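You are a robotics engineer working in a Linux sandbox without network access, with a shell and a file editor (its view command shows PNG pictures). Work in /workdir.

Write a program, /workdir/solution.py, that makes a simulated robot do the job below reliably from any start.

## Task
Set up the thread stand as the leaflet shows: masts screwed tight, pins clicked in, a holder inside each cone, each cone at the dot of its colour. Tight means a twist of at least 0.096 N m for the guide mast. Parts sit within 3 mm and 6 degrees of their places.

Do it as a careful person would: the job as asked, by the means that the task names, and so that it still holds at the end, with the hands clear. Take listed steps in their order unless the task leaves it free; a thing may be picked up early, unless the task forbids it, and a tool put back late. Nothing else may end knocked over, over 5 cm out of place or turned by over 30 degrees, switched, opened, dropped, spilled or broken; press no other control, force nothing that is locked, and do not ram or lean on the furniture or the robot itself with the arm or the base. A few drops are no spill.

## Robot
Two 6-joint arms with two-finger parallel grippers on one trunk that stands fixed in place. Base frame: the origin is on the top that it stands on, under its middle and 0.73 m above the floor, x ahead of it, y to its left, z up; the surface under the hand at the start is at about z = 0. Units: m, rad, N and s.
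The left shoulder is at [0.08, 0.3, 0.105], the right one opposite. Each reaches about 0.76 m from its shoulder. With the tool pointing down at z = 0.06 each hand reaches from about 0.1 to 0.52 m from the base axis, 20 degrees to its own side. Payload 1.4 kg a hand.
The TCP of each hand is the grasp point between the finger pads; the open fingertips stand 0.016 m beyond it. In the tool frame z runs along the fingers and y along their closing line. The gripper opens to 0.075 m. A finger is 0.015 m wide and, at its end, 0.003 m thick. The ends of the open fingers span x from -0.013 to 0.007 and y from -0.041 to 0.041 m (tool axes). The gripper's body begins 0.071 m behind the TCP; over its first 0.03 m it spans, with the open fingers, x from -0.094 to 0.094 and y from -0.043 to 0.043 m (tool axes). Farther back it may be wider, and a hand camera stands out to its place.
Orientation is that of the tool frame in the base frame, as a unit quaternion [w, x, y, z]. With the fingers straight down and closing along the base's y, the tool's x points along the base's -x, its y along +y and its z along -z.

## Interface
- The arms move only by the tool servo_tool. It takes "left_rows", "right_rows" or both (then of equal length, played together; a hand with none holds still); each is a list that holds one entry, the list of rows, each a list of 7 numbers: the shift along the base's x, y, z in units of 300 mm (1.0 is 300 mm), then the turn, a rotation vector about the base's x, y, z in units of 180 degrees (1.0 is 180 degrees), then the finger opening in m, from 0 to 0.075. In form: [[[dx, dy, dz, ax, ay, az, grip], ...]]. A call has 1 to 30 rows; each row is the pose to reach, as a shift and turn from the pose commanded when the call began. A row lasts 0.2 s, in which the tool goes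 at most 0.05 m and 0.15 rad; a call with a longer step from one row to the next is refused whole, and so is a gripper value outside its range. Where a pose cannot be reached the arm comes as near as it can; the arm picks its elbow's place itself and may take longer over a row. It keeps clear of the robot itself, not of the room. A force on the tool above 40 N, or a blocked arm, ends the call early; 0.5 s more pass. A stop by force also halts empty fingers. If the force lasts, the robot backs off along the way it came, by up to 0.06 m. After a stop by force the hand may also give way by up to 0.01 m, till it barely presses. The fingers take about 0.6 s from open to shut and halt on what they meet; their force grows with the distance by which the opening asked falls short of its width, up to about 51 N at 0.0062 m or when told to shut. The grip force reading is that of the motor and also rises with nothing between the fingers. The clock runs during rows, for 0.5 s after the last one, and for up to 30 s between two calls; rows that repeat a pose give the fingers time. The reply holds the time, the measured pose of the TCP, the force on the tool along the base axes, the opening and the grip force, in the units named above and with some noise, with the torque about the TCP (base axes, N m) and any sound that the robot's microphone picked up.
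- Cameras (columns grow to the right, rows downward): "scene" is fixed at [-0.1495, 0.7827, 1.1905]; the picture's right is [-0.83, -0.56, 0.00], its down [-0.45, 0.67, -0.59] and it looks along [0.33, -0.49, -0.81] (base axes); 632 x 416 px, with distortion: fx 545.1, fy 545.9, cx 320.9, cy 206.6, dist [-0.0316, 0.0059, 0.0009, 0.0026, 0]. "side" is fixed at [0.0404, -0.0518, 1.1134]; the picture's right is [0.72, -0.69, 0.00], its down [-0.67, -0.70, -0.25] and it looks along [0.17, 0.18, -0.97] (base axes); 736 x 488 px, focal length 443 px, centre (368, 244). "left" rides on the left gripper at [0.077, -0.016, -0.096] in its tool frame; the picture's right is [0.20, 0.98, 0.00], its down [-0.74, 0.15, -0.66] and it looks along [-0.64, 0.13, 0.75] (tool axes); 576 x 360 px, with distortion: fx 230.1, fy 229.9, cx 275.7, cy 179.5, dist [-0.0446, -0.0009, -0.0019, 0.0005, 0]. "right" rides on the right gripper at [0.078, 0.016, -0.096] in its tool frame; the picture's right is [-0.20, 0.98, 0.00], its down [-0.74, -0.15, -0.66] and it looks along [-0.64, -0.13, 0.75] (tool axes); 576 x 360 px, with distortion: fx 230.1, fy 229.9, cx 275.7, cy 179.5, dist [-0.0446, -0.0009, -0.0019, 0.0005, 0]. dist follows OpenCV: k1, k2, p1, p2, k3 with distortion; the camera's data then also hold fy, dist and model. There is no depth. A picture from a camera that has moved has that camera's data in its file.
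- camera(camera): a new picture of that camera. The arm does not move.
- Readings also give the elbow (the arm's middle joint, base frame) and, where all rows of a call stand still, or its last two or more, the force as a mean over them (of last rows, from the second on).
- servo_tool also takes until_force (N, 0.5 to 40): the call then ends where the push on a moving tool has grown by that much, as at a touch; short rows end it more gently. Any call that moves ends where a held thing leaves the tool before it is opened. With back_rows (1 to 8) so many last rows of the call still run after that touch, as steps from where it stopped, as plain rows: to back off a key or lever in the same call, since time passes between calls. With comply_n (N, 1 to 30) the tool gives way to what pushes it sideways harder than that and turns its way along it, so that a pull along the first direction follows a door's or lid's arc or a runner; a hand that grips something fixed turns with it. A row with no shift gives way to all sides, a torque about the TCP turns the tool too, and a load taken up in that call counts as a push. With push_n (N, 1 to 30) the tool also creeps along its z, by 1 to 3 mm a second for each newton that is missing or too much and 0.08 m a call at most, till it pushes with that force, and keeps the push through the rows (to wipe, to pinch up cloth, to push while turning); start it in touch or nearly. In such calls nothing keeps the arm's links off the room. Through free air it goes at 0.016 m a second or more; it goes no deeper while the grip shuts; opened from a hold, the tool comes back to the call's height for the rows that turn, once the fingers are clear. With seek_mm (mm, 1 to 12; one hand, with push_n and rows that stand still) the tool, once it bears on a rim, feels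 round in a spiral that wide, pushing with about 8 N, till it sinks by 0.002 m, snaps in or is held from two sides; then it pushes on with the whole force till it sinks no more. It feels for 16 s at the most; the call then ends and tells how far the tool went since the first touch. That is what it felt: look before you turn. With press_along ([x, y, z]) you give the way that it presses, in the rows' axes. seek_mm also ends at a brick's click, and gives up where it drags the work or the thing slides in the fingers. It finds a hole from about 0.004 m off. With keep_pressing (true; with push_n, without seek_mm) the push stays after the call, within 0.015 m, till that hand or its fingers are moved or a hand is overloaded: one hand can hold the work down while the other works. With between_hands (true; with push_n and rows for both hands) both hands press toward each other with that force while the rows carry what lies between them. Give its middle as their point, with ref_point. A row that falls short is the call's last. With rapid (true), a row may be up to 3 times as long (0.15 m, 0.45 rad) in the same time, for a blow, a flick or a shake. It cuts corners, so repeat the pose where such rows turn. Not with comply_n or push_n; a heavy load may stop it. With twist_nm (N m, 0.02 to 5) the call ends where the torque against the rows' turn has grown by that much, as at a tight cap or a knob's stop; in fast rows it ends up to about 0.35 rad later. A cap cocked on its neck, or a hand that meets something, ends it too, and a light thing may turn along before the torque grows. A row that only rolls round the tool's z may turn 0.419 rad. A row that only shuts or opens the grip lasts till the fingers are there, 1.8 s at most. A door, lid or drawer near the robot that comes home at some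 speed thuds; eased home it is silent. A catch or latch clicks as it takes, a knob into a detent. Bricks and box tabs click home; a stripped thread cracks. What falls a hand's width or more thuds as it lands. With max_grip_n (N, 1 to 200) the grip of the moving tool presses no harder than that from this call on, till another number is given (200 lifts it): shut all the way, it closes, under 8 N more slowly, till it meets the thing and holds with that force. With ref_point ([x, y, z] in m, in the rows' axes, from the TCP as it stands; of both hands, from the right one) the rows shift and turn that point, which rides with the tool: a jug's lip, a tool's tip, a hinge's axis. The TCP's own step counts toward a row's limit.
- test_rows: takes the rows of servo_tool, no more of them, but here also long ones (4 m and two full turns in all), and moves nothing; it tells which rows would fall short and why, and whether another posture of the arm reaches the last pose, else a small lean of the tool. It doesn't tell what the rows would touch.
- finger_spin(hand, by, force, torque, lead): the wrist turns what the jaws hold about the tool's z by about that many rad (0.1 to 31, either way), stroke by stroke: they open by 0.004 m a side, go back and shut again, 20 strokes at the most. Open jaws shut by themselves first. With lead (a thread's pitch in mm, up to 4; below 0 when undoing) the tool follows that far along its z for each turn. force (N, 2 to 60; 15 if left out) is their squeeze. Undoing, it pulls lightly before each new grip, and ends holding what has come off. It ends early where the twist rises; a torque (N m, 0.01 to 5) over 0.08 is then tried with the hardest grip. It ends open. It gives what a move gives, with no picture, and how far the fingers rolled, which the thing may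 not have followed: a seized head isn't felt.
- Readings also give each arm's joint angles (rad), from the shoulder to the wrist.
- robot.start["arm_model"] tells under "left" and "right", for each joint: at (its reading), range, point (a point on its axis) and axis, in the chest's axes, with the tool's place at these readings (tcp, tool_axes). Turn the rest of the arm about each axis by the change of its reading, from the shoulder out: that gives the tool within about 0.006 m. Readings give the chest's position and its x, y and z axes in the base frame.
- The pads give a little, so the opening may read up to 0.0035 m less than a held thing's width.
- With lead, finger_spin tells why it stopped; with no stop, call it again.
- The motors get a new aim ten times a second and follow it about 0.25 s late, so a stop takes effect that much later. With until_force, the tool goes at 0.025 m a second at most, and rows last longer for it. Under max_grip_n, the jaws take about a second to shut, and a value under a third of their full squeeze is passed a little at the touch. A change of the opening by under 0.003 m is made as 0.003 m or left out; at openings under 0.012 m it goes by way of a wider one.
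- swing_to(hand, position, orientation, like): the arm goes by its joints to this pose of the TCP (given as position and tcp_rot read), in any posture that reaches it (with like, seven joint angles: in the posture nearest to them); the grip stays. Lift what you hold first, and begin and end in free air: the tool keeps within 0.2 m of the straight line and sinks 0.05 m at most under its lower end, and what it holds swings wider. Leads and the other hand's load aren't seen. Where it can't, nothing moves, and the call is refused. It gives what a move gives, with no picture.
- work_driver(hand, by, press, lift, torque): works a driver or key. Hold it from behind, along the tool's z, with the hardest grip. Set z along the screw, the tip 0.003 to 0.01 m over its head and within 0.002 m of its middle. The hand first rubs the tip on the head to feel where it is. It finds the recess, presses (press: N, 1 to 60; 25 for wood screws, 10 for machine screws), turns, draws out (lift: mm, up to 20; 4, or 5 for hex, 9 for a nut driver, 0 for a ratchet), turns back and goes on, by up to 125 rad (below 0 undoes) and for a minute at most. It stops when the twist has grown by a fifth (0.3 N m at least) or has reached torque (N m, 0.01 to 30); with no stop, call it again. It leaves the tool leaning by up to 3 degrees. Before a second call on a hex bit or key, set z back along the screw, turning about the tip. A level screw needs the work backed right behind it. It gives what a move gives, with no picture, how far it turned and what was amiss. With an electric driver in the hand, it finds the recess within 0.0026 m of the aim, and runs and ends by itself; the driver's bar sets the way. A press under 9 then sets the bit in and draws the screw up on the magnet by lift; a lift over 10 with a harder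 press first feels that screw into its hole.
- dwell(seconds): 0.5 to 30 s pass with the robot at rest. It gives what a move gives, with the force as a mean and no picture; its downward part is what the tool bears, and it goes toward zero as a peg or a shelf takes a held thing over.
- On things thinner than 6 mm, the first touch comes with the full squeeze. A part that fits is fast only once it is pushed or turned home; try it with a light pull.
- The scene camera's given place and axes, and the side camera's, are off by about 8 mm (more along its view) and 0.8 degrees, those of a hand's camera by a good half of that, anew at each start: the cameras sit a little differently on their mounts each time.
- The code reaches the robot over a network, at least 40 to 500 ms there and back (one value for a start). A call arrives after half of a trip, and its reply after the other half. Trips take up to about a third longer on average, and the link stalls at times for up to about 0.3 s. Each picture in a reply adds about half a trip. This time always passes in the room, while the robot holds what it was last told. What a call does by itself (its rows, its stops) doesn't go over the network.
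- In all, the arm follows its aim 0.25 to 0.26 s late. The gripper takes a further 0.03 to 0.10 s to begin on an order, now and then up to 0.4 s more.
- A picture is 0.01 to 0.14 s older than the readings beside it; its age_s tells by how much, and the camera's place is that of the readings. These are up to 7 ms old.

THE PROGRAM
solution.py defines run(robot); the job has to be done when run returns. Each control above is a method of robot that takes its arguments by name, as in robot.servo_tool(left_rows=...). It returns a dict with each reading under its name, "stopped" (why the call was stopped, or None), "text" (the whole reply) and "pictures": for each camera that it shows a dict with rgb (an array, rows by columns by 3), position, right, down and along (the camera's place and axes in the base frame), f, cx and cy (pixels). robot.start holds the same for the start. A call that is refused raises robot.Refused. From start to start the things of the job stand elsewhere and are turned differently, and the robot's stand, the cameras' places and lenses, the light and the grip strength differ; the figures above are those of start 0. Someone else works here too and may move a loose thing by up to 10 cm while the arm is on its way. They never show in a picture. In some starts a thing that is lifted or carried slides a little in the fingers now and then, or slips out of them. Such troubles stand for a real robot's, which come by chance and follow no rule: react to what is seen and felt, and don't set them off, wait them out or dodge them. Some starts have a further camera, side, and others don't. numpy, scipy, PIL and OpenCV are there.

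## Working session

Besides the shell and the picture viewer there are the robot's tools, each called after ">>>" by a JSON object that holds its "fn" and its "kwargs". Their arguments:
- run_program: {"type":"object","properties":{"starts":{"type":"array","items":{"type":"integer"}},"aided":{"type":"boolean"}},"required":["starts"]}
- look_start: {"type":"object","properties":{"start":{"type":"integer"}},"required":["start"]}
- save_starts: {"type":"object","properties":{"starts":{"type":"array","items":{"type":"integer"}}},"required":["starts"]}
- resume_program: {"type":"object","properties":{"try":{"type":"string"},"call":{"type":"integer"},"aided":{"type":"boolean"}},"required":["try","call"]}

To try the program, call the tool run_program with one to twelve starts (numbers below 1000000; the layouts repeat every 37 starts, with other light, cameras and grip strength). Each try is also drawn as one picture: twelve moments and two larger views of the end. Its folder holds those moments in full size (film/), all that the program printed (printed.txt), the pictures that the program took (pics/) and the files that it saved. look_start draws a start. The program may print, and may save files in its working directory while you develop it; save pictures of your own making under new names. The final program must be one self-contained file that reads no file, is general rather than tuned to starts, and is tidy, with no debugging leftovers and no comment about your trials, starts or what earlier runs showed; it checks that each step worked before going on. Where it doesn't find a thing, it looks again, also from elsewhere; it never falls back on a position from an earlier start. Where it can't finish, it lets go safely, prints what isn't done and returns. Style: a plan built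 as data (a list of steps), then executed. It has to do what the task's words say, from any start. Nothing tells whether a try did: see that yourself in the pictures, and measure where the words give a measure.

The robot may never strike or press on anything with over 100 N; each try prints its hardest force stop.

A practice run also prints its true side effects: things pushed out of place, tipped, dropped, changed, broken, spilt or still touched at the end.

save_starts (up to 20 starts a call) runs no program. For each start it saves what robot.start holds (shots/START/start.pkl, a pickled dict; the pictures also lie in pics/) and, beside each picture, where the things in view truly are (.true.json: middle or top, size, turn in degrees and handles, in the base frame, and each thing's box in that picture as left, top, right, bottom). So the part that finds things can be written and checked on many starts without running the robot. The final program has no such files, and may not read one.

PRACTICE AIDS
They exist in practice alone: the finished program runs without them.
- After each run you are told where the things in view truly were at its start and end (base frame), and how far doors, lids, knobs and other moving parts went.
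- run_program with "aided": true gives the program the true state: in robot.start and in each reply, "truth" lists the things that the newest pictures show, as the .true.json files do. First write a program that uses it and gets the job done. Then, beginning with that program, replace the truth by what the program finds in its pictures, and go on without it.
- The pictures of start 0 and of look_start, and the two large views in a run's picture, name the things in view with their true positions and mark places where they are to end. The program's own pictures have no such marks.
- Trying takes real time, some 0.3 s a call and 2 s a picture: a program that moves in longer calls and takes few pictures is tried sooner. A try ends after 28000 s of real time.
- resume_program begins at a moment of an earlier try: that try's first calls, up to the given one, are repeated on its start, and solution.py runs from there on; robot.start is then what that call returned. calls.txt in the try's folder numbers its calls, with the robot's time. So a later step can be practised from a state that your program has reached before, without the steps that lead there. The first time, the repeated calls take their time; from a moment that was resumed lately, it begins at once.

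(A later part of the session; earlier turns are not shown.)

```bash
cd /workdir; cat src/f_plan.py src/g_arm.py
```

```text
# ---------------------------------------------------------------- keeping clear

def finger_spheres():
    rows = []
    for z in np.array([14.5, 8, 0, -9, -19, -30, -42, -55]) * MM:
        front, back, thick = (np.interp(-z, -FINGER[:, 0], column) for column in FINGER.T[1:])
        radius = thick / 2
        rows.append(beads([front - radius, radius, z], [back + 0.6 * radius, radius, z], radius, 1.6 * radius + 3 * MM))
    return np.concatenate(rows)


def part_spheres(shape):
    if shape is BAR:
        return rod_beads(shape.rods())
    spheres = []
    for low, high, wide, narrow in shape.frusta:
        if wide < 9 * MM:
            spheres.append(beads(Z * (low + wide), Z * (high - wide), wide, 9 * MM))
            continue
        for z in np.linspace(low + 4 * MM, high - 4 * MM, int((high - low) / 0.022) + 2):
            spheres.append(np.c_[circle(8) * (shape.radius(z) - 3 * MM) + Z * z, np.full(8, 4 * MM)])
    return np.concatenate(spheres)


FINGER_SPHERES = finger_spheres()
PALM_SPHERES = np.concatenate([beads([-0.081, y, -0.075], [-0.008, y, -0.075], 0.016, 0.025) for y in span(0.031, 0.031)]
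                              + [beads([-0.044, 0, -0.11], [-0.044, 0, -0.17], 0.033)])
# The links as rods: the frame that carries them, their ends and their radius.
LINK_RODS = ((1, 0.1 * Z, UPPER_ARM * Z, 0.046), (2, FOREARM * Z, FOREARM, 0.04), (3, 0 * Z, -WRIST * Z, 0.045),
             (4, 0 * X, 0.055 * X, 0.036))


def hand_spheres(hand, opening):
    finger = FINGER_SPHERES + [0, opening / 2, 0, 0]
    lens = np.array([0.086, -0.018 * HANDS[hand], -0.11])
    return np.concatenate([finger, finger * [1, -1, 1, 1], PALM_SPHERES, [[*lens, 0.022]],
                           beads([-0.01, 0, -0.125], lens + [-0.02, 0, -0.008], 0.014, 0.02)])


def arm_rods(frames):
    """An arm with its hand as rods, with room to spare."""
    hand = ((6, [-0.044, 0, -0.19], [-0.044, 0, -0.06], 0.07), (6, [-0.02, 0, -0.06], [-0.01, 0, 0.016], 0.055),
            (6, [0, 0, -0.115], [0.1, 0, -0.115], 0.035))
    rods = []
    for link, start, end, radius in LINK_RODS + hand:
        start, end = carry(frames[link], start), carry(frames[link], end)
        cap = unit(end - start) * radius * (link < 6)
        rods.append([*(start - cap), *(end + cap), radius, radius])
    return rods


def box(pose, low, high):
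    """A box as its middle's pose and its half size."""
    low, high = np.asarray(low, float), np.asarray(high, float)
    return pose @ frame((low + high) / 2), (high - low) / 2


class Obstacles:
    """Rods (two ends, two radii) and boxes."""

    def __init__(self, rods, boxes):
        rods = np.array(rods, np.float32)
        self.start, self.size = rods[:, :3], length(rods[:, 3:6] - rods[:, :3])
        self.way, self.wide, self.taper = unit(rods[:, 3:6] - rods[:, :3]), rods[:, 6], rods[:, 7] - rods[:, 6]
        into = inverse(np.array([pose for pose, _ in boxes])).astype(np.float32)
        self.box_axes = np.transpose(into[:, :3, :3], (1, 0, 2)).reshape(-1, 3)
        self.box_shift = into[:, :3, 3].T.reshape(-1, 1)
        self.box_half = np.array([half for _, half in boxes], np.float32).T.reshape(-1, 1)

    def distance(self, points):
        flat = points.reshape(-1, 3).astype(np.float32).T
        along = self.way @ flat - dot(self.start, self.way)[:, None]
        square = (flat * flat).sum(0) - 2 * self.start @ flat + dot(self.start, self.start)[:, None]
        near = np.clip(along, 0, self.size[:, None])
        aside = np.sqrt(np.maximum(square - along * along, 0)) - self.wide[:, None] - near * (self.taper / self.size)[:, None]
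        rods = (np.maximum(aside, 0) ** 2 + (along - near) ** 2).min(0)
        outside = np.maximum(abs(self.box_axes @ flat + self.box_shift) - self.box_half, 0) ** 2
        boxes = outside.reshape(3, -1, flat.shape[1]).sum(0).min(0)
        return np.sqrt(np.minimum(rods, boxes)).reshape(points.shape[:-1])


def trunk(hand):
    """The fixed parts of the robot, and the room that it keeps round the foot of this arm."""
    root = arm_root(hand) * [1, 1, 0]
    rods = [[0, 0, 0, 0, 0, 0.048, 0.052, 0.052], [0, 0, 0, 0, 0, 0.1, 0.033, 0.033], [0, 0, 0.1, -0.162, 0, 0.555, 0.02, 0.02],
            [*root, *(root + 0.115 * Z), 0.061, 0.061]]
    return Obstacles(rods, [box(frame(root), [-0.042, -0.103, 0], [0.042, 0.103, 0.056])])


class Room:
    """The room that one arm has, with its fingers so far open and perhaps a part in them.

    The hand is to stay above the level lid.
    """

    def __init__(self, arm, obstacles, opening, shape=None, in_hand=None, lid=-1.0):
        self.arm, self.obstacles, self.trunk, self.lid = arm, obstacles, trunk(arm.hand), lid
        spheres = hand_spheres(arm.hand, opening)
        spheres[2 * len(FINGER_SPHERES):, 3] += 3 * MM
        if shape is not None:
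            held = part_spheres(shape)
            spheres = np.r_[spheres, np.c_[carry(in_hand, held[:, :3]), held[:, 3]]]
        arm_bodies = [(link, beads(start, end, radius)) for link, start, end, radius in LINK_RODS]
        self.bodies = arm_bodies + [(6, spheres)]
        self.outer_bodies = arm_bodies[2:] + [(6, hand_spheres(arm.hand, OPEN))]

    @staticmethod
    def spheres(bodies, frames):
        return (np.concatenate([carry(frames[:, link], spheres[:, :3]) for link, spheres in bodies], 1),
                np.concatenate([spheres[:, 3] for _, spheres in bodies]))

    def own_gaps(self, postures):
        """The gaps to the robot itself, which goes by what its motors count."""
        frames = links(self.arm.hand, self.arm.counted(postures))
        points, radii = self.spheres(self.outer_bodies, frames)
        upper = carry(inverse(frames[:, 1]), points)
        upper[..., 2] -= np.clip(upper[..., 2], 0, UPPER_ARM)
        return (np.minimum(self.trunk.distance(points), length(upper) - 0.035) - radii).min(1)

    def gaps(self, postures):
        """For each posture: the least gap between the arm and anything else, and its height over the lid."""
        gaps = [np.zeros((0, 2))]
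        for first in range(0, len(postures), 48):
            batch = postures[first:first + 48]
            points, radii = self.spheres(self.bodies, self.arm.locator.stand @ links(self.arm.hand, batch))
            over = (points[..., 2] - radii)[:, len(self.bodies[0][1]):].min(1) - self.lid
            gaps.append(np.c_[np.minimum((self.obstacles.distance(points) - radii).min(1), self.own_gaps(batch) - 2 * MM), over])
        return np.concatenate(gaps)

    def clearance(self, postures):
        return self.gaps(postures).min(1)

    def route(self, start, goal, margin=0.015):
        """Postures from start to goal that keep the margin; near both ends less will do."""
        ends = np.array([start, goal])
        least = self.gaps(ends) - [2 * MM, 0.02]

        def clear(postures):
            near = least + [0.08, 0.14] * abs(postures[:, None] - ends).max(2)[..., None]
            return (self.gaps(postures) >= np.minimum([margin, 0], near.min(1))).all(1)

        def leg(a, b):
            return np.linspace(a, b, int(length((b - a) * JOINT_SWEEP) / 0.012) + 2)

        if clear(leg(start, goal)).all():
            return ends
        chance = np.random.default_rng(0)
        for scatter in (0.15, 0.3, 0.5):
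            share = np.clip(chance.uniform(-0.4, 1.4, (260, 1)), 0, 1)
            nodes = start + share * (goal - start) + chance.normal(size=(260, 6)) * scatter * [0.7, 1, 1, 1.3, 1, 1.3]
            nodes -= chance.uniform(0, 2 * scatter, (260, 1)) * [0, 1, 0, 0, 0, 0]
            nodes = nodes[self.arm.room(nodes) > 0.03]
            nodes = np.r_[ends, nodes[clear(nodes)][:70]]
            costs = length((nodes[:, None] - nodes) * JOINT_SWEEP) + 0.03
            checked = set()
            for _ in range(400):
                total, before = dijkstra(costs, indices=0, return_predecessors=True)
                if np.isinf(total[1]):
                    break
                chain = [1]
                while chain[0]:
                    chain.insert(0, before[chain[0]])
                for a, b in zip(chain, chain[1:]):
                    if (a, b) not in checked and not clear(leg(nodes[a], nodes[b])).all():
                        costs[a, b] = costs[b, a] = 0
                        break
                    checked.add((a, b))
                else:
                    return nodes[chain]
        raise Trouble(f"the {self.arm.hand} arm finds no free way")


JOINT_SWEEP = np.array([0.45, 0.45, 0.4, 0.27, 0.22, 0.12])


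def eased(corners, pace=0.045):
    """Rows along a route that start and end gently, and slow down at its corners."""
    rows = []
    for a, b in zip(corners, corners[1:]):
        count = int(max(length((b - a) * JOINT_SWEEP) / pace, abs(b - a).max() / 0.12) * 1.25) + 2
        part = np.arange(1, count + 1) / count
        rows.append(a + (b - a) * (part + part * part * (3 - 2 * part))[:, None] / 2)
    return np.concatenate(rows)


STUD_HEIGHT = 0.014
# Levels are known better than places, so the hands may come this much nearer to what is under them.
GRAZE = 2.5 * MM
# Where the hands don't go, reckoned from the mat: the leaflet behind it, and the walls.
SURROUNDINGS = [(frame([0.19, 0, 0]) @ turn(1, 0.2), [0, -0.24, -0.1], [0.3, 0.24, 0.3]),
                (np.eye(4), [0.38, -2, 0], [1, 2, 2]), (np.eye(4), [-2, -1, 0], [2, -0.65, 2])]
# The same before the mat is found, reckoned from the robot.
UNKNOWN = [(np.eye(4), [0.47, -2, 0], [1, 2, 2]), (np.eye(4), [-2, -1, 0], [2, -0.46, 2])]


class World:
    """What stands on the table, as far as it is known."""

    def __init__(self, locator, arms):
        self.locator, self.arms = locator, arms
        self.parts, self.fittings = [], []
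        self.mat_known = False

    def rods(self, hand, without=(), parked=False):
        locator = self.locator
        rods = [[*stud, *(stud + Z * STUD_HEIGHT), 4 * MM, 4 * MM] for stud in carry(locator.plate, STUDS)]
        rods += [[*(arm_root(side) * [1, 1, 0]), *arm_root(side), 0.04, 0.04] for side in HANDS]
        rods += [[0, 0, 0, 0, 0, 0.05, 0.048, 0.048], [0, 0, 0.1, -0.162, 0, 0.555, 0.02, 0.02]]
        for other in self.arms.values():
            if other.hand != hand:
                rods += arm_rods(locator.stand @ links(other.hand, other.rest if parked else other.joints))
        return np.array(rods + self.fittings + [rod for part in self.parts if part not in without for rod in part.rods()])

    def obstacles(self, hand, without=(), parked=False):
        mat, plate = self.locator.mat, self.locator.plate
        boxes = [box(np.eye(4), [-2, -2, -1], [2, 2, -GRAZE])]
        boxes += [box(frame(arm_root(side) * [1, 1, 0]), [-0.038, -0.102, -0.1], [0.038, 0.102, 0.02]) for side in HANDS]
        if self.mat_known:
            boxes += [box(pose, np.r_[-half, -0.1], np.r_[half, -GRAZE]) for pose, half in ((mat, MAT_HALF), (plate, PLATE_HALF))]
            boxes += [box(mat @ pose, low, high) for pose, low, high in SURROUNDINGS]
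        else:
            boxes += [box(*corners) for corners in UNKNOWN]
        return Obstacles(self.rods(hand, without, parked), boxes)


# ---------------------------------------------------------------- moving an arm

FRICTION_LAG = np.array([5, 14, 13, 10, 9, 11]) * 1e-3
STIFFNESS = np.array([80, 80, 80, 10, 10, 5])
ROW_SHIFT, ROW_TURN = 0.045, 0.14


def blend(start, end, parts):
    """Poses at these parts of the straight way from start to end."""
    return nudge(start, twist(start, end) * np.asarray(parts)[:, None])


class Arm:
    """One arm, moved in terms of where its hand truly is."""

    def __init__(self, robot, hand, eyes):
        self.robot, self.hand, self.eyes, self.locator = robot, hand, eyes, eyes.locator
        self.stance = Stance(posture(hand, read_pose(robot.start, hand)), np.zeros(6))
        self.aim, self.aim_known = self.stance.q, False
        self.lag = FRICTION_LAG.copy()
        self.grip, self.bias, self.load_at = OPEN, np.zeros(6), 0 * Z
        self.rest, self.held, self.in_hand = self.stance.q, None, None
        self.way_out = None
        self.read(robot.start)

    @property
    def joints(self):
        return self.locator.true_joints(self.hand, self.stance)

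    @property
    def tool(self):
        return self.tool_at(self.joints)

    def tool_at(self, joints):
        return self.locator.stand @ forward(self.hand, joints)

    def solve(self, tools):
        return posture(self.hand, inverse(self.locator.stand) @ tools)

    def counted(self, joints):
        """What the motors count in these postures."""
        return joints - self.locator.joint_error(self.hand, Stance(joints, np.zeros(6), self.stance.load))

    def room(self, joints):
        """How far postures are from the limits, both truly and as the motors count."""
        return np.minimum(joint_room(joints), joint_room(self.counted(joints)))

    def take(self, part, in_hand):
        """Note what the hand holds, and its pose in the tool's frame."""
        self.held, self.in_hand = part, in_hand
        self.stance.load, self.load_at = (part.shape.mass, carry(in_hand, part.shape.middle)) if part else (0.0, 0 * Z)

    def has_hold(self):
        return self.stance.opening > self.held.shape.frusta[:, 2].min() * 0.8

    def check_hold(self):
        if self.held:
            self.held.pose = self.tool @ self.in_hand
            if not self.has_hold():
                raise Trouble(f"the {self.held.shape.name} has slipped out of the fingers")

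    def read(self, reply):
        self.reply = reply
        q = posture(self.hand, read_pose(reply, self.hand))
        pull = (self.aim - self.bias if self.aim_known else 2 * q - self.stance.q) - q
        self.stance.heading = np.where(abs(pull) > 0.003, np.sign(pull), self.stance.heading)
        self.stance.q, self.stance.opening = q, reply[self.hand + "_grip_width"]
        if not self.aim_known:
            self.aim = q + self.bias + self.lag * self.stance.heading
        return reply

    def send(self, aims, grip=None, **options):
        """Command these joint angles as rows, as many calls as it takes."""
        self.grip = self.grip if grip is None else float(np.clip(grip, 0, OPEN))
        poses, stride = [forward(self.hand, self.aim)], 3 if options.get("rapid") else 1
        for pose in forward(self.hand, aims):
            step = twist(poses[-1], pose)
            count = int(max(length(step[:3]) / ROW_SHIFT, length(step[3:]) / ROW_TURN) / stride) + 1
            poses.extend(blend(poses[-1], pose, np.arange(1, count + 1) / count))
        for first in range(0, len(poses) - 1, 30):
            part = np.array(poses[first + 1:first + 31])
            rows = np.c_[twist(poses[first], part) / ([0.3] * 3 + [np.pi] * 3), np.full(len(part), self.grip)]
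            try:
                reply = self.robot.servo_tool(**{self.hand + "_rows": [rows.tolist()]}, **options)
            except self.robot.Refused as refusal:
                raise Trouble(f"the {self.hand} arm refused a move: {refusal}") from None
            self.aim = posture(self.hand, part[-1])
            short = bool(reply["stopped"]) or "out of reach" in reply["text"]
            if short or {"push_n", "comply_n"} & set(options):
                self.aim_known = False
            self.read(reply)
            if short:
                break
        return self.reply

    def hold(self, rows, grip=None, **options):
        return self.send(np.tile(self.aim, (rows, 1)), grip, **options)

    def anchor(self):
        """Command the present pose outright, so that it is known what later rows start from."""
        if self.aim_known:
            return
        pose = forward(self.hand, self.aim)
        *xyz, w = Rotation.from_matrix(pose[:3, :3]).as_quat().tolist()
        try:
            reply = self.robot.swing_to(hand=self.hand, position=pose[:3, 3].tolist(), orientation=[w, *xyz],
                                        like=list(self.reply[self.hand + "_joint angles"]))
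        except self.robot.Refused:
            return
        self.aim_known = not reply["stopped"]
        self.read(reply)

    def strain(self, joints, force, point):
        """How far the soft joints have to be led for a point of the hand to exert a force."""
        frames = self.locator.stand @ links(self.hand, joints)
        levers = joint_twists(frames, carry(frames[..., 6, :, :], point))[..., :3, :]
        return (np.asarray(force, float)[..., None] * levers).sum(-2) / STIFFNESS

    def follow(self, path, rest=0, grip=None, force=0 * Z, point=0 * Z, **options):
        """Go through true postures, a row each, while point pushes with force.

        Each joint is led by the lag that friction gives it and by what the load bends it.
        """
        here, heading = self.joints, self.stance.heading
        lead, aims = np.clip(self.aim - self.bias - self.stance.q, -1.5 * self.lag, 1.5 * self.lag), []
        for joints in path:
            going = abs(joints - here) > 0.0015
            way = np.where(going, np.sign(joints - here), heading)
            lead = np.where(going, way * self.lag, lead)
            here, heading = np.where(going, joints, here), way
            stance = Stance(joints - self.locator.joint_error(self.hand, self.stance), heading, self.stance.load)
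            aims.append(joints - self.locator.joint_error(self.hand, stance) + lead)
        bias = self.strain(path, Z * 9.81 * self.stance.load, self.load_at) + self.strain(path, force, point)
        aims = np.clip(aims + bias, LOWEST, HIGHEST)
        start, self.bias = self.stance.q, bias[-1]
        reply = self.send(np.r_[aims, np.tile(aims[-1], (rest, 1))], grip, **options)
        if self.aim_known and not options and not np.any(force):
            behind = (self.aim - self.bias - self.stance.q) * heading
            telling = (abs(self.stance.q - start) > 0.02) & (behind > 0) & (behind < 3 * FRICTION_LAG)
            self.lag += 0.15 * telling * (behind - self.lag)
        return reply

    def glide(self, goal, pace=0.012, **options):
        """Take the hand straight to a pose, by pace metres a row."""
        step = twist(self.tool, goal)
        count = int(max(length(step[:3]) / pace, length(step[3:]) / 0.08)) + 1
        path = self.solve(blend(self.tool, goal, np.arange(1, count + 1) / count))
        if joint_room(path).min() < -0.1:
            raise Trouble(f"the {self.hand} hand cannot reach that far")
        return self.follow(path, **options)

    def miss(self, goal, point):
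        """By how much a point of the hand is off its goal; a tilt counts as 3 cm a radian."""
        shift = (carry(self.tool, point) - carry(goal, point)) * [1, 1, 0.4]
        return np.hypot(length(shift), 0.03 * length(twist(self.tool, goal)[3:]))

    def settle(self, goal, tolerance, point=np.zeros(3), tries=6):
        """Nudge the joints until a point of the hand is within tolerance of its place at goal."""
        for _ in range(tries):
            if self.miss(goal, point) < tolerance:
                break
            frames = self.locator.stand @ links(self.hand, self.joints)
            levers = joint_twists(frames, carry(frames[6], point)) * np.c_[[1, 1, 0.4, 0.03, 0.03, 0.03]]
            wanted = levers @ (self.solve(goal) - self.joints)
            options = []
            for chosen in itertools.product((0, 1), repeat=6):
                step = np.linalg.lstsq(np.r_[levers * chosen, 0.01 * np.eye(6)], np.r_[wanted, np.zeros(6)], rcond=None)[0]
                jerk = length(levers.T) * chosen * np.where(step * self.stance.heading > 0, 0.002, 0.003)
                if any(chosen):
                    options.append((length(levers @ step - wanted) ** 2 + jerk @ jerk, step.tolist()))
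            step = np.array(min(options)[1])
            behind = (self.aim - self.bias - self.stance.q) * np.sign(step)
            lead = np.where(behind > 0.6 * self.lag, behind, self.lag) * np.sign(step)
            self.send([np.where(abs(step) > 1e-4, self.stance.q + self.bias + step + lead, self.aim)])
        return self.miss(goal, point)
```

```bash
cd /workdir; cat src/h_grasp.py src/i_look.py src/j_stock.py
```

```text
# ---------------------------------------------------------------- choosing grasps

PAD = np.array([-2.5, 0, 4]) * MM
LIFT = 0.014


class Handling:
    """How a kind of part is held.

    Its grips are the tool's poses in the part's frame: the pads' middle at a level and an offset
    along x, drawn back by shallow, and the tool leant from the part's axis about its closing line.
    The part may be spun about its axis in any of them. capture: from how far off it finds its seat.
    """

    def __init__(self, levels, leans, opening, squeeze, capture, retreat, shallows=(0,), offsets=(0,), spins=24):
        level, lean, shallow, offset = (lattice(levels, leans, shallows, offsets) * [MM, np.pi / 180, MM, MM]).T
        self.grips = grip_pose(level, lean, offset) @ frame(-np.outer(shallow, Z))
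        self.costs = 60 * shallow + 3 * abs(offset) + 8 * abs(level - level[0]) + (lean < -0.1) * (1.2 if capture < 1.5 else 0.1)
        self.spins = turn(2, np.arange(spins) * 2 * np.pi / spins)
        self.opening, self.squeeze, self.capture, self.retreat = opening * MM, squeeze, capture * MM, np.array(retreat) * MM


def grip_pose(level, lean, offset=0.0):
    return frame(np.multiply.outer(level, Z) + np.multiply.outer(offset, X)) @ turn(1, np.pi - lean) @ frame(-PAD)


def leans(*upright):
    """Leans for a standing part, and those for a lying one."""
    return [*upright, *(way * lean for lean in (66, 78, 92, 106, 120, 134) for way in (1, -1))]


HANDLING = {
    MAST: Handling([90, 72], leans(0, 10, 18, 26, 34, 42, 50, 58), 38, 200, 1.15, [-28, 0, -12], (0, 7)),
    PIN: Handling([50], leans(0, 8, 16, 24, 32, 40, 47, 54, 60), 30, 200, 1.1, [0, 0, -38], (0, 10)),
    HOLDER: Handling([17, 20], leans(0, 10, 20, 30, 38, 45, 58, -10, -20, -30, -55), 44, 25, 2.0, [0, 0, -32], (0, 4, 7)),
    CONE: Handling([60, 48], leans(0, 10, 18, 26, 34, 42, 50, 58, -15, -30, -42, -54), 60, 30, 4.0, [0, 0, -48], (0, 8)),
    BAR: Handling([4], range(-40, 41, 8), 40, 200, 1.5, [0, 0, -28], (5,), (0, 34, -34, 66, -66), 2),
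}


def fits_round(hand, shape, grips, opening):
    """Whether the open hand is clear of the part itself in each grip."""
    spheres = hand_spheres(hand, opening)
    gaps = Obstacles(shape.rods(), [box(frame(Z), -X, X)]).distance(carry(grips, spheres[:, :3])) - spheres[:, 3]
    return gaps.min(1) > 2 * MM


@dataclass
class Leg:
    """One arm takes a part with this grip and lets it go at a place."""
    arm: Arm
    grip: np.ndarray
    place: Place


class Planner:
    """Finds the grasps, and the places to hand over or turn a part, that bring it to its seat."""

    def __init__(self, world, finder):
        self.world, self.finder, self.locator, self.chance = world, finder, world.locator, finder.chance

    def room(self, arm, part):
        return Room(arm, self.world.obstacles(arm.hand, (part,), parked=True), HANDLING[part.shape].opening)

    def costs(self, room, shape, place, grips, tries=99, care=1.0):
        """What it costs to take or leave a part at a place, by grip and spin; infinite if it can't be done.

        tries: how many spins of each grip are looked into. care scales the margins.
        """
        arm, handling = room.arm, HANDLING[shape]
        tools = place.now(self.locator) @ handling.spins @ grips[:, None]
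        postures = arm.solve(np.stack([tools, tools @ frame(handling.retreat), moved(tools, Z * (place.mouth + LIFT))], 2))
        lowest = carry(tools, [[0.086, 0, -0.11], [-0.08, 0, -0.07]])[..., 2].min(2)
        reach = np.where(lowest > 0.018, joint_room(postures).min(2), -1)
        reach[reach > 0] = arm.room(postures[reach > 0]).min(1)
        tilt = np.arccos(np.clip(-tools[..., 2, 2], -1, 1))
        costs = np.where(reach > 0.045 * care, 0.015 / np.maximum(reach, 0.01) + 0.4 * tilt ** 2, np.inf)
        costs[costs.argsort(1).argsort(1) >= tries] = np.inf
        open_ones = np.isfinite(costs)
        gaps = room.clearance(postures[open_ones].reshape(-1, 6)).reshape(-1, 3).min(1)
        costs[open_ones] += np.where(gaps > 3 * MM * care, 0.002 / np.maximum(gaps - 2 * MM, MM), np.inf)
        return costs

    def free_spots(self, part, count, size):
        """Some spots with size of free room on the mat or the table, most of them within reach of both arms."""
        locator = self.locator
        cells = carry(locator.mat, lattice(np.arange(-0.3, 0.16, 0.015), span(0.48, 0.015), [-MAT_TOP]))
        away = np.array([length((cells - arm_root(hand))[:, :2]) for hand in HANDS])
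        ground = cells[:, None] + np.r_[[0 * Z], circle(6) / 2, circle(14)] * (size + 0.012)
        floors = locator.floor(ground)
        gaps = self.world.obstacles(None, (part,), parked=True).distance(ground + Z * (floors[..., None] + 8 * MM))
        free = (np.ptp(floors, axis=1) == 0) & (floors[:, 0] < PLATE_TOP) & (gaps.min(1) > 9 * MM)
        odds = free * (away.min(0) > 0.17) * (away.min(0) < 0.42) * (1e-9 + (1 + 12 * part.upright * (away.max(0) < 0.47)))
        if not part.upright:
            odds *= np.exp(-length(cells - part.middle) / 0.25)
        return cells[self.chance.choice(len(cells), min(count, np.count_nonzero(odds)), False, (odds + 1e-30) / (odds + 1e-30).sum())]

    def stopovers(self, part, goal):
        """Yield more and more places where the part may wait on its way, each with the pose in which it comes to rest."""
        shape, rested = part.shape, self.finder.rested
        if shape in (MAST, PIN):
            taken = [other.seat for other in self.world.parts]
            yield [(seat, seat) for seat in SEATS[shape] if seat is not goal and seat not in taken]
        elif shape is not BAR:
            standing = [Place(pose) for pose in rested(shape, self.free_spots(part, 24, shape.radius(0)), np.eye(4))]
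            yield [(place, place) for place in standing]
            if not part.upright:
                tipped = turn(2, np.arange(6) * np.pi / 3) @ turn(1, 0.5 * np.arctan2(shape.radius(0), shape.height / 2))
                yield [(Place(pose), place) for place in standing[:8] for pose in rested(shape, place.pose[:3, 3], tipped)]
        if not part.upright:
            attitudes = np.concatenate(shape.attitudes()[1:])[::2]
            poses = rested(shape, self.free_spots(part, 6, shape.height / 2)[:, None], attitudes).reshape(-1, 4, 4)
            yield [(place, place) for place in map(Place, poses)]

    def first_leg(self, part, goal):
        """The first leg of the cheapest way to the goal."""
        shape, handling, arms = part.shape, HANDLING[part.shape], list(self.world.arms.values())
        rooms = [self.room(arm, part) for arm in arms]
        usable = fits_round(arms[0].hand, shape, handling.grips, handling.opening)
        grips, extra = handling.grips[usable], handling.costs[usable]

        @functools.cache
        def table(place, tries=2):
            return np.array([self.costs(room, shape, place, grips, tries) for room in rooms])

        first = table(Place(part.pose, part.mouth), 99)
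        places, leaving, taking = [goal], [table(goal, 99).min(2)], [np.inf + extra + np.zeros((2, 1))]
        for more in itertools.chain([[]], self.stopovers(part, goal)):
            places += [place for place, _ in more]
            leaving += [table(place).min(2) + 0.5 * place.on_plate for place, _ in more]
            taking += [table(settled).min(2) for _, settled in more]
            legs = (np.array(taking) + np.array(leaving)[:, None] + extra).min((2, 3)) + 1
            onward = dijkstra(np.where(np.isinf(legs), 0, legs), indices=0)
            totals = first.min(2) + extra + np.array(leaving) + 1 + onward[:, None, None]
            if totals.min() < 2.8 + 1.8 * (len(places) > 1) + 1.2 * (not part.upright):
                break
        if np.isinf(totals.min()):
            raise Trouble(f"no grasp brings the {shape.name} to its seat")
        place, arm, grip = np.unravel_index(totals.argmin(), totals.shape)
        return Leg(arms[arm], handling.spins[first[arm, grip].argmin()] @ grips[grip], places[place])

    def screwing(self, mast):
        """The arm and its tool poses, in the mast's frame, for the longest stroke that tightens the mast."""
        angles, offers = np.arange(0, -4 * np.pi, -np.pi / 18), []
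        retreat = frame(HANDLING[MAST].retreat)
        for arm in self.world.arms.values():
            room = self.room(arm, mast)
            for level, lean in lattice([0.091, 0.1], np.radians([0, 6, 12, 20, 28])):
                grips = turn(2, angles) @ grip_pose(level, lean)
                postures = arm.solve(mast.seat.now(self.locator) @ np.stack([grips[:36], grips[:36] @ retreat]))
                good = arm.room(np.nan_to_num(postures)) > 0.05
                good[good] = room.clearance(postures[good]) > 6 * MM
                good, entry = np.tile(good, 2)
                smooth = np.tile(abs(postures[0] - np.roll(postures[0], 1, 0)).max(1) < 0.4, 2)
                for first in np.flatnonzero(good[:36]):
                    count = 1 + np.argmin(np.r_[(good & smooth)[first + 1:first + 19], False])
                    doors = np.flatnonzero(entry[first:first + count])
                    if count > 4 and len(doors):
                        offers.append((count * (1 - 1.2 * lean), arm, grips[first:first + count], doors[0]))
        if not offers:
            raise Trouble("no hand can turn the mast")
        return max(offers, key=lambda offer: offer[0])[1:]


# ---------------------------------------------------------------- getting about and looking

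FOLDED = np.array([0, -0.55, 1.95, 1.2, 0, 0])
TALLEST, TALLEST_LOOSE = 0.18, 0.11
KEPT_VIEWS = 30


class Scout:
    """Takes the arms from place to place, and their cameras to where they see what is wanted."""

    def __init__(self, robot):
        self.robot = robot
        self.eyes = Eyes(robot.start)
        self.locator = self.eyes.locator
        self.arms = {hand: Arm(robot, hand, self.eyes) for hand in HANDS}
        self.world = World(self.locator, self.arms)
        self.chance = np.random.default_rng(0)
        self.views = []
        self.lid = TALLEST

    def room(self, arm):
        held = arm.held
        return Room(arm, self.world.obstacles(arm.hand, (held,)), arm.stance.opening, held and held.shape, arm.in_hand, self.lid)

    def withdraw(self, arm):
        """Take the hand out from among the parts, along the way that was noted for that."""
        arm.anchor()
        way, arm.way_out = arm.way_out, None
        if way is not None:
            arm.glide(arm.tool @ way, 0.01)
            arm.check_hold()

    def travel(self, arm, joints, alone=True):
        """Take an arm to a posture; alone: the other arm gets out of the way first."""
        for other in self.arms.values():
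            if alone and other is not arm:
                self.park(other)
        self.withdraw(arm)
        reply = arm.follow(eased(self.room(arm).route(arm.joints, joints)))
        arm.check_hold()
        if reply["stopped"] or abs(arm.joints - joints).max() > 0.12:
            raise Trouble(f"the {arm.hand} arm did not get through")

    def park(self, arm):
        if abs(arm.joints - arm.rest).max() > 0.15:
            self.travel(arm, arm.rest, alone=False)

    def choose_rest(self, arm):
        """Fold the arm and turn it outward as far as there is room."""
        postures = FOLDED + np.outer(np.linspace(1.4, 0, 8) * HANDS[arm.hand], np.eye(6)[0])
        gaps = Room(arm, self.world.obstacles(arm.hand), OPEN).clearance(postures)
        arm.rest = postures[np.argmax(np.minimum(gaps, 0.03))]

    def look(self, arm):
        view = View(self.robot.camera(camera=arm.hand)["pictures"][arm.hand])
        held = [carry(arm.in_hand, hull) for hull in arm.held.shape.hulls()] if arm.held else []
        spheres = rod_beads(self.world.rods(arm.hand, (arm.held,)))
        if self.eyes.take_in(view, arm.hand, arm.stance, spheres, held):
            self.views = self.views[-KEPT_VIEWS:] + [view]
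        for part in self.world.parts:
            if part.seat:
                part.pose = self.locator.plate @ part.local
        return view

    def sight(self, arm, cameras, targets, distance):
        """How well each camera sees each target, a target being points that all have to show."""
        lens = self.eyes.lens(arm.hand, arm.stance.opening)
        points = targets.reshape(-1, 3)
        local = carry(inverse(cameras), points)
        away = length(local)
        steep = (cameras[:, None, 2, 3] - points[:, 2]) / away
        quality = lens.sees(local) * np.clip(2.5 - 1.5 * away / distance, 0, 1) * np.clip(4 * steep - 1.2, 0, 1)
        return quality.reshape(len(cameras), *targets.shape[:2]).min(2)

    def vantage(self, arm, targets, weights, distance, earlier):
        """The posture that shows most of the targets, away from earlier views, and its worth."""
        count, chance, mount = 8000, self.chance, self.locator.mount(arm.hand)
        middles = targets.mean(1)[chance.choice(len(targets), count, p=weights / weights.sum())]
        away = middles - arm_root(arm.hand)
        yaw, lean, roll = chance.uniform([-1.6, -0.5, -2], [1.6, 1.1, 2], (count, 3)).T
        tools = turn(2, np.arctan2(away[:, 1], away[:, 0]) + yaw) @ turn(1, -lean) @ turn(2, roll) @ turn(1, np.pi)
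        rays = unit(chance.uniform([-0.7, -0.55, 1], [0.7, 0.05, 1], (count, 3))) * chance.uniform(0.7, 1.15, (count, 1))
        tools = moved(tools, middles - carry(tools, carry(mount, rays * distance)[:, None])[:, 0])
        postures = arm.solve(tools)
        usable = np.flatnonzero(arm.room(postures) > 0.06)[:900]
        postures, cameras = postures[usable], tools[usable] @ mount
        worth = self.sight(arm, cameras, targets, distance) @ weights
        for view in earlier:
            worth *= 1 - 0.9 * np.exp(-(length(cameras[:, :3, 3] - view.eye) / (0.45 * distance)) ** 2)
        worth /= 1 + 0.6 * length((postures - arm.joints) * JOINT_SWEEP)
        room = Room(arm, self.world.obstacles(arm.hand, parked=True), arm.stance.opening, lid=self.lid)
        order = np.argsort(-worth)
        for first in range(0, len(order), 48):
            batch = order[first:first + 48]
            for best in batch[(room.gaps(postures[batch]) > [0.02, 0]).all(1)][:1]:
                return postures[best], worth[best]
        return None, 0

    def tour(self, arms, targets, weights, distance, most, fading=0.3, earlier=()):
        """Yield views of the targets; what has been seen counts less for the next one."""
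        weights, views = np.array(weights, float), list(earlier)
        for _ in range(most):
            offers = {arm: self.vantage(arm, targets, weights, distance, views) for arm in arms}
            arm = max(offers, key=lambda arm: offers[arm][1])
            if not offers[arm][1]:
                return
            try:
                self.travel(arm, offers[arm][0])
            except Trouble:
                continue
            views.append(self.look(arm))
            weights *= 1 - (1 - fading) * self.sight(arm, views[-1].pose[None], targets, distance)[0]
            yield views[-1]

    def get_bearings(self):
        """Find the plate and the mat with both hands, and learn how the arms err."""
        for arm in self.arms.values():
            arm.anchor()
            arm.glide(leaning_tool(arm.hand, arm.tool[:3, 3] + [-0.06, 0, 0.08], 0.35), 0.02)
            arm.rest = FOLDED
        for arm in self.arms.values():
            places = lattice(np.arange(0.16, 0.37, 0.04), span(0.3, 0.04), [PLATE_TOP])
            rows = places[:, None] + DOTS[::2, 1:2] * Y * 1.15
            if self.eyes.whites:
                rows = carry(self.locator.plate, DOTS)[:, None]
            for _ in self.tour([arm], rows, np.ones(len(rows)), 0.45, 16):
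                if arm.hand in self.eyes.whites:
                    break
            else:
                raise Trouble(f"the {arm.hand} hand's camera does not find the base plate")
            spots = carry(self.locator.plate, lattice(span(0.06, 0.06), span(0.18, 0.045), [0]))[:, None]
            list(self.tour([arm], spots, np.ones(len(spots)), 0.32, 4, fading=0.6))
        if self.locator.mat is None:
            raise Trouble("the mat is not found")


# ---------------------------------------------------------------- keeping track of the parts

SURE = 0.55
TABLE_LOW, TABLE_HIGH = np.array([-0.42, -0.64]), np.array([0.37, 0.57])


class Stock(Scout):
    """Finds the parts, and finds them again when they have been moved or have slipped."""

    def __init__(self, robot):
        super().__init__(robot)
        self.finder = Finder(self.locator, self.chance)
        self.lost_at, self.given_up = None, []

    def parts(self, shape, colour=None):
        return [part for part in self.world.parts if part.shape is shape and colour in (None, part.colour)]

    def lacking(self):
        kit = [(BAR, None, 1), (RACK, WOOD, 1), *((CONE, colour, 1) for colour in self.eyes.dot_colours),
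               (HOLDER, None, 5), (MAST, None, 2), (PIN, None, 5)]
        counts = [count - len(self.parts(*kind)) - self.given_up.count(kind) for *kind, count in kit]
        return [(shape, colour, count) for (shape, colour, _), count in zip(kit, counts) if count > 0]

    def table_cells(self, pitch):
        axes = (np.arange(low, high, pitch) for low, high in zip(TABLE_LOW, TABLE_HIGH))
        return carry(self.locator.mat, lattice(*axes, [-MAT_TOP]))

    def explore(self, count):
        """Look at those places on the table that the pictures so far show least."""
        locator, cells = self.locator, self.table_cells(0.04) + 0.02 * Z
        cells = cells[self.world.obstacles(None, self.world.parts, parked=True).distance(cells + 0.02 * Z) > 0]
        if self.lost_at is None:
            weights = np.exp(-length(np.maximum(abs(carry(inverse(locator.mat), cells)[:, :2]) - MAT_HALF, 0)) / 0.2)
            weights *= ~within(locator.plate, PLATE_HALF, cells)
        else:
            weights = np.exp(-length((cells - self.lost_at)[:, :2]) / 0.08)
        for view in self.views:
            weights *= 1 - 0.8 * view.sees(cells) * np.clip((0.5 - length(cells - view.eye)) / 0.15, 0, 1)
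        list(self.tour(self.arms.values(), cells[:, None], weights + 1e-9, 0.32, count))

    def survey(self):
        self.get_bearings()
        self.explore(4)
        self.locator.centre_mat(self.views)
        self.explore(4)
        self.locator.centre_mat(self.views)
        self.world.mat_known = True
        self.take_stock()
        self.lid = TALLEST_LOOSE
        for arm in self.arms.values():
            self.choose_rest(arm)

    def search(self, views, shape, colour, around=None, reach=0.0, instead=None):
        """Parts of a kind in these views that are not known yet, all over the table or around a place."""
        pitch = {CONE: 8, BAR: 5, RACK: 6}.get(shape, 4) * MM / (2 if 0 < reach < 0.05 else 1)
        if around is None:
            cells = self.table_cells(pitch)
            if shape not in (CONE, HOLDER):
                cells = cells[within(self.locator.mat, MAT_HALF, cells) & ~within(self.locator.plate, PLATE_HALF, cells)]
        else:
            cells = around * [1, 1, 0] + lattice(span(reach, pitch), span(reach, pitch), [0])
        room = self.world.obstacles(None, (instead,), parked=True)
        cells = cells[room.distance(cells + Z * (self.locator.floor(cells)[:, None] + 6 * MM)) > 5 * MM]
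        return self.finder.search(views, shape, colour, cells, [part for part in self.world.parts if part is not instead])

    def add(self, part):
        self.world.parts.append(part)
        for view in self.views:
            view.hide_behind(rod_beads(part.rods()))
        if part.shape is MAST and part.upright:
            part.mouth = 16 * MM
            self.world.fittings.append([*part.foot, *(part.foot + Z * part.mouth), 5 * MM, 5 * MM])
        if part.shape is BAR:
            self.world.fittings += [[*carry(part.pose, [x, -0.014, -0.008]), *carry(part.pose, [x, 0.014, -0.008]), 0.009, 0.009]
                                    for x in (-0.1, 0.1)]
        if part.shape is RACK:
            for hole in carry(part.pose, RACK_HOLES):
                self.add(Part(PIN, frame(hole), mouth=RACK.height, sureness=SURE))

    def lose(self, part):
        """Strike a part from the list; the pictures so far may show it where it no longer is."""
        self.world.parts.remove(part)
        if part.sureness >= SURE or self.lid == TALLEST_LOOSE:
            self.views, self.lost_at = self.views[-1:], part.middle

    def take_stock(self, rounds=7):
        """Look until every part is known for sure, or has to be given up."""
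        for _ in range(rounds):
            for shape, colour, _ in self.lacking():
                count = sum(count for *kind, count in self.lacking() if kind == [shape, colour])
                if count and (shape is not PIN or self.lost_at is not None):
                    for part in self.search(self.views, shape, colour, self.lost_at if shape in (PIN, MAST) else None, 0.16)[:count]:
                        self.add(part)
            for part in [part for part in self.world.parts if part.sureness < SURE]:
                self.inspect(part, self.arms.values())
            if not self.lacking():
                return
            self.explore(3)
        self.given_up += [[shape, colour] for shape, colour, count in self.lacking() for _ in range(count)]

    def inspect(self, part, arms):
        """Find a part anew from near by. Gives the views; none, if it isn't there and has been struck off."""
        points = rod_beads(part.rods())[:, :3]
        targets = (points[[0, len(points) // 2, -1], None] + circle(4) * part.shape.radius(0)).reshape(1, -1, 3)
        views, least = [], 1 + (part.shape is not CONE and part.shape is not HOLDER or not part.upright)
        for view in self.tour(arms, targets, [1], 0.22 + 0.3 * length(points[0] - points[-1]), least + 2):
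            views.append(view)
            if len(views) >= least and self.refind(part, views):
                part.sureness = 1
                return views
        self.lose(part)
        return []

    def refind(self, part, views):
        if part.mouth or part.shape in (BAR, RACK):
            trial = copy.copy(part)
            found = [trial] if share(self.finder.fit(views, trial, 3 * MM)) > 0.36 else []
        else:
            found = self.search(views, part.shape, part.colour, part.middle, 0.024, part)
            found = [other for other in found if other.sureness > 0.42]
        if found:
            part.pose, part.local = found[0].pose, found[0].local
        return bool(found)

    def look(self, arm):
        """Take a picture, and put in doubt what it should show but doesn't."""
        view = super().look(arm)
        for part in self.world.parts:
            loose = part.shape in (CONE, HOLDER, BAR) and not part.seat and part is not arm.held
            if loose and length(part.middle - view.eye) < 0.33:
                good, in_sight, whole = support([view], part.shape, part.colour, part.pose[None], 3)[:, 0]
                if in_sight > max(40, 0.6 * whole) and good < 0.15 * in_sight:
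                    part.sureness = 0
        return view
```

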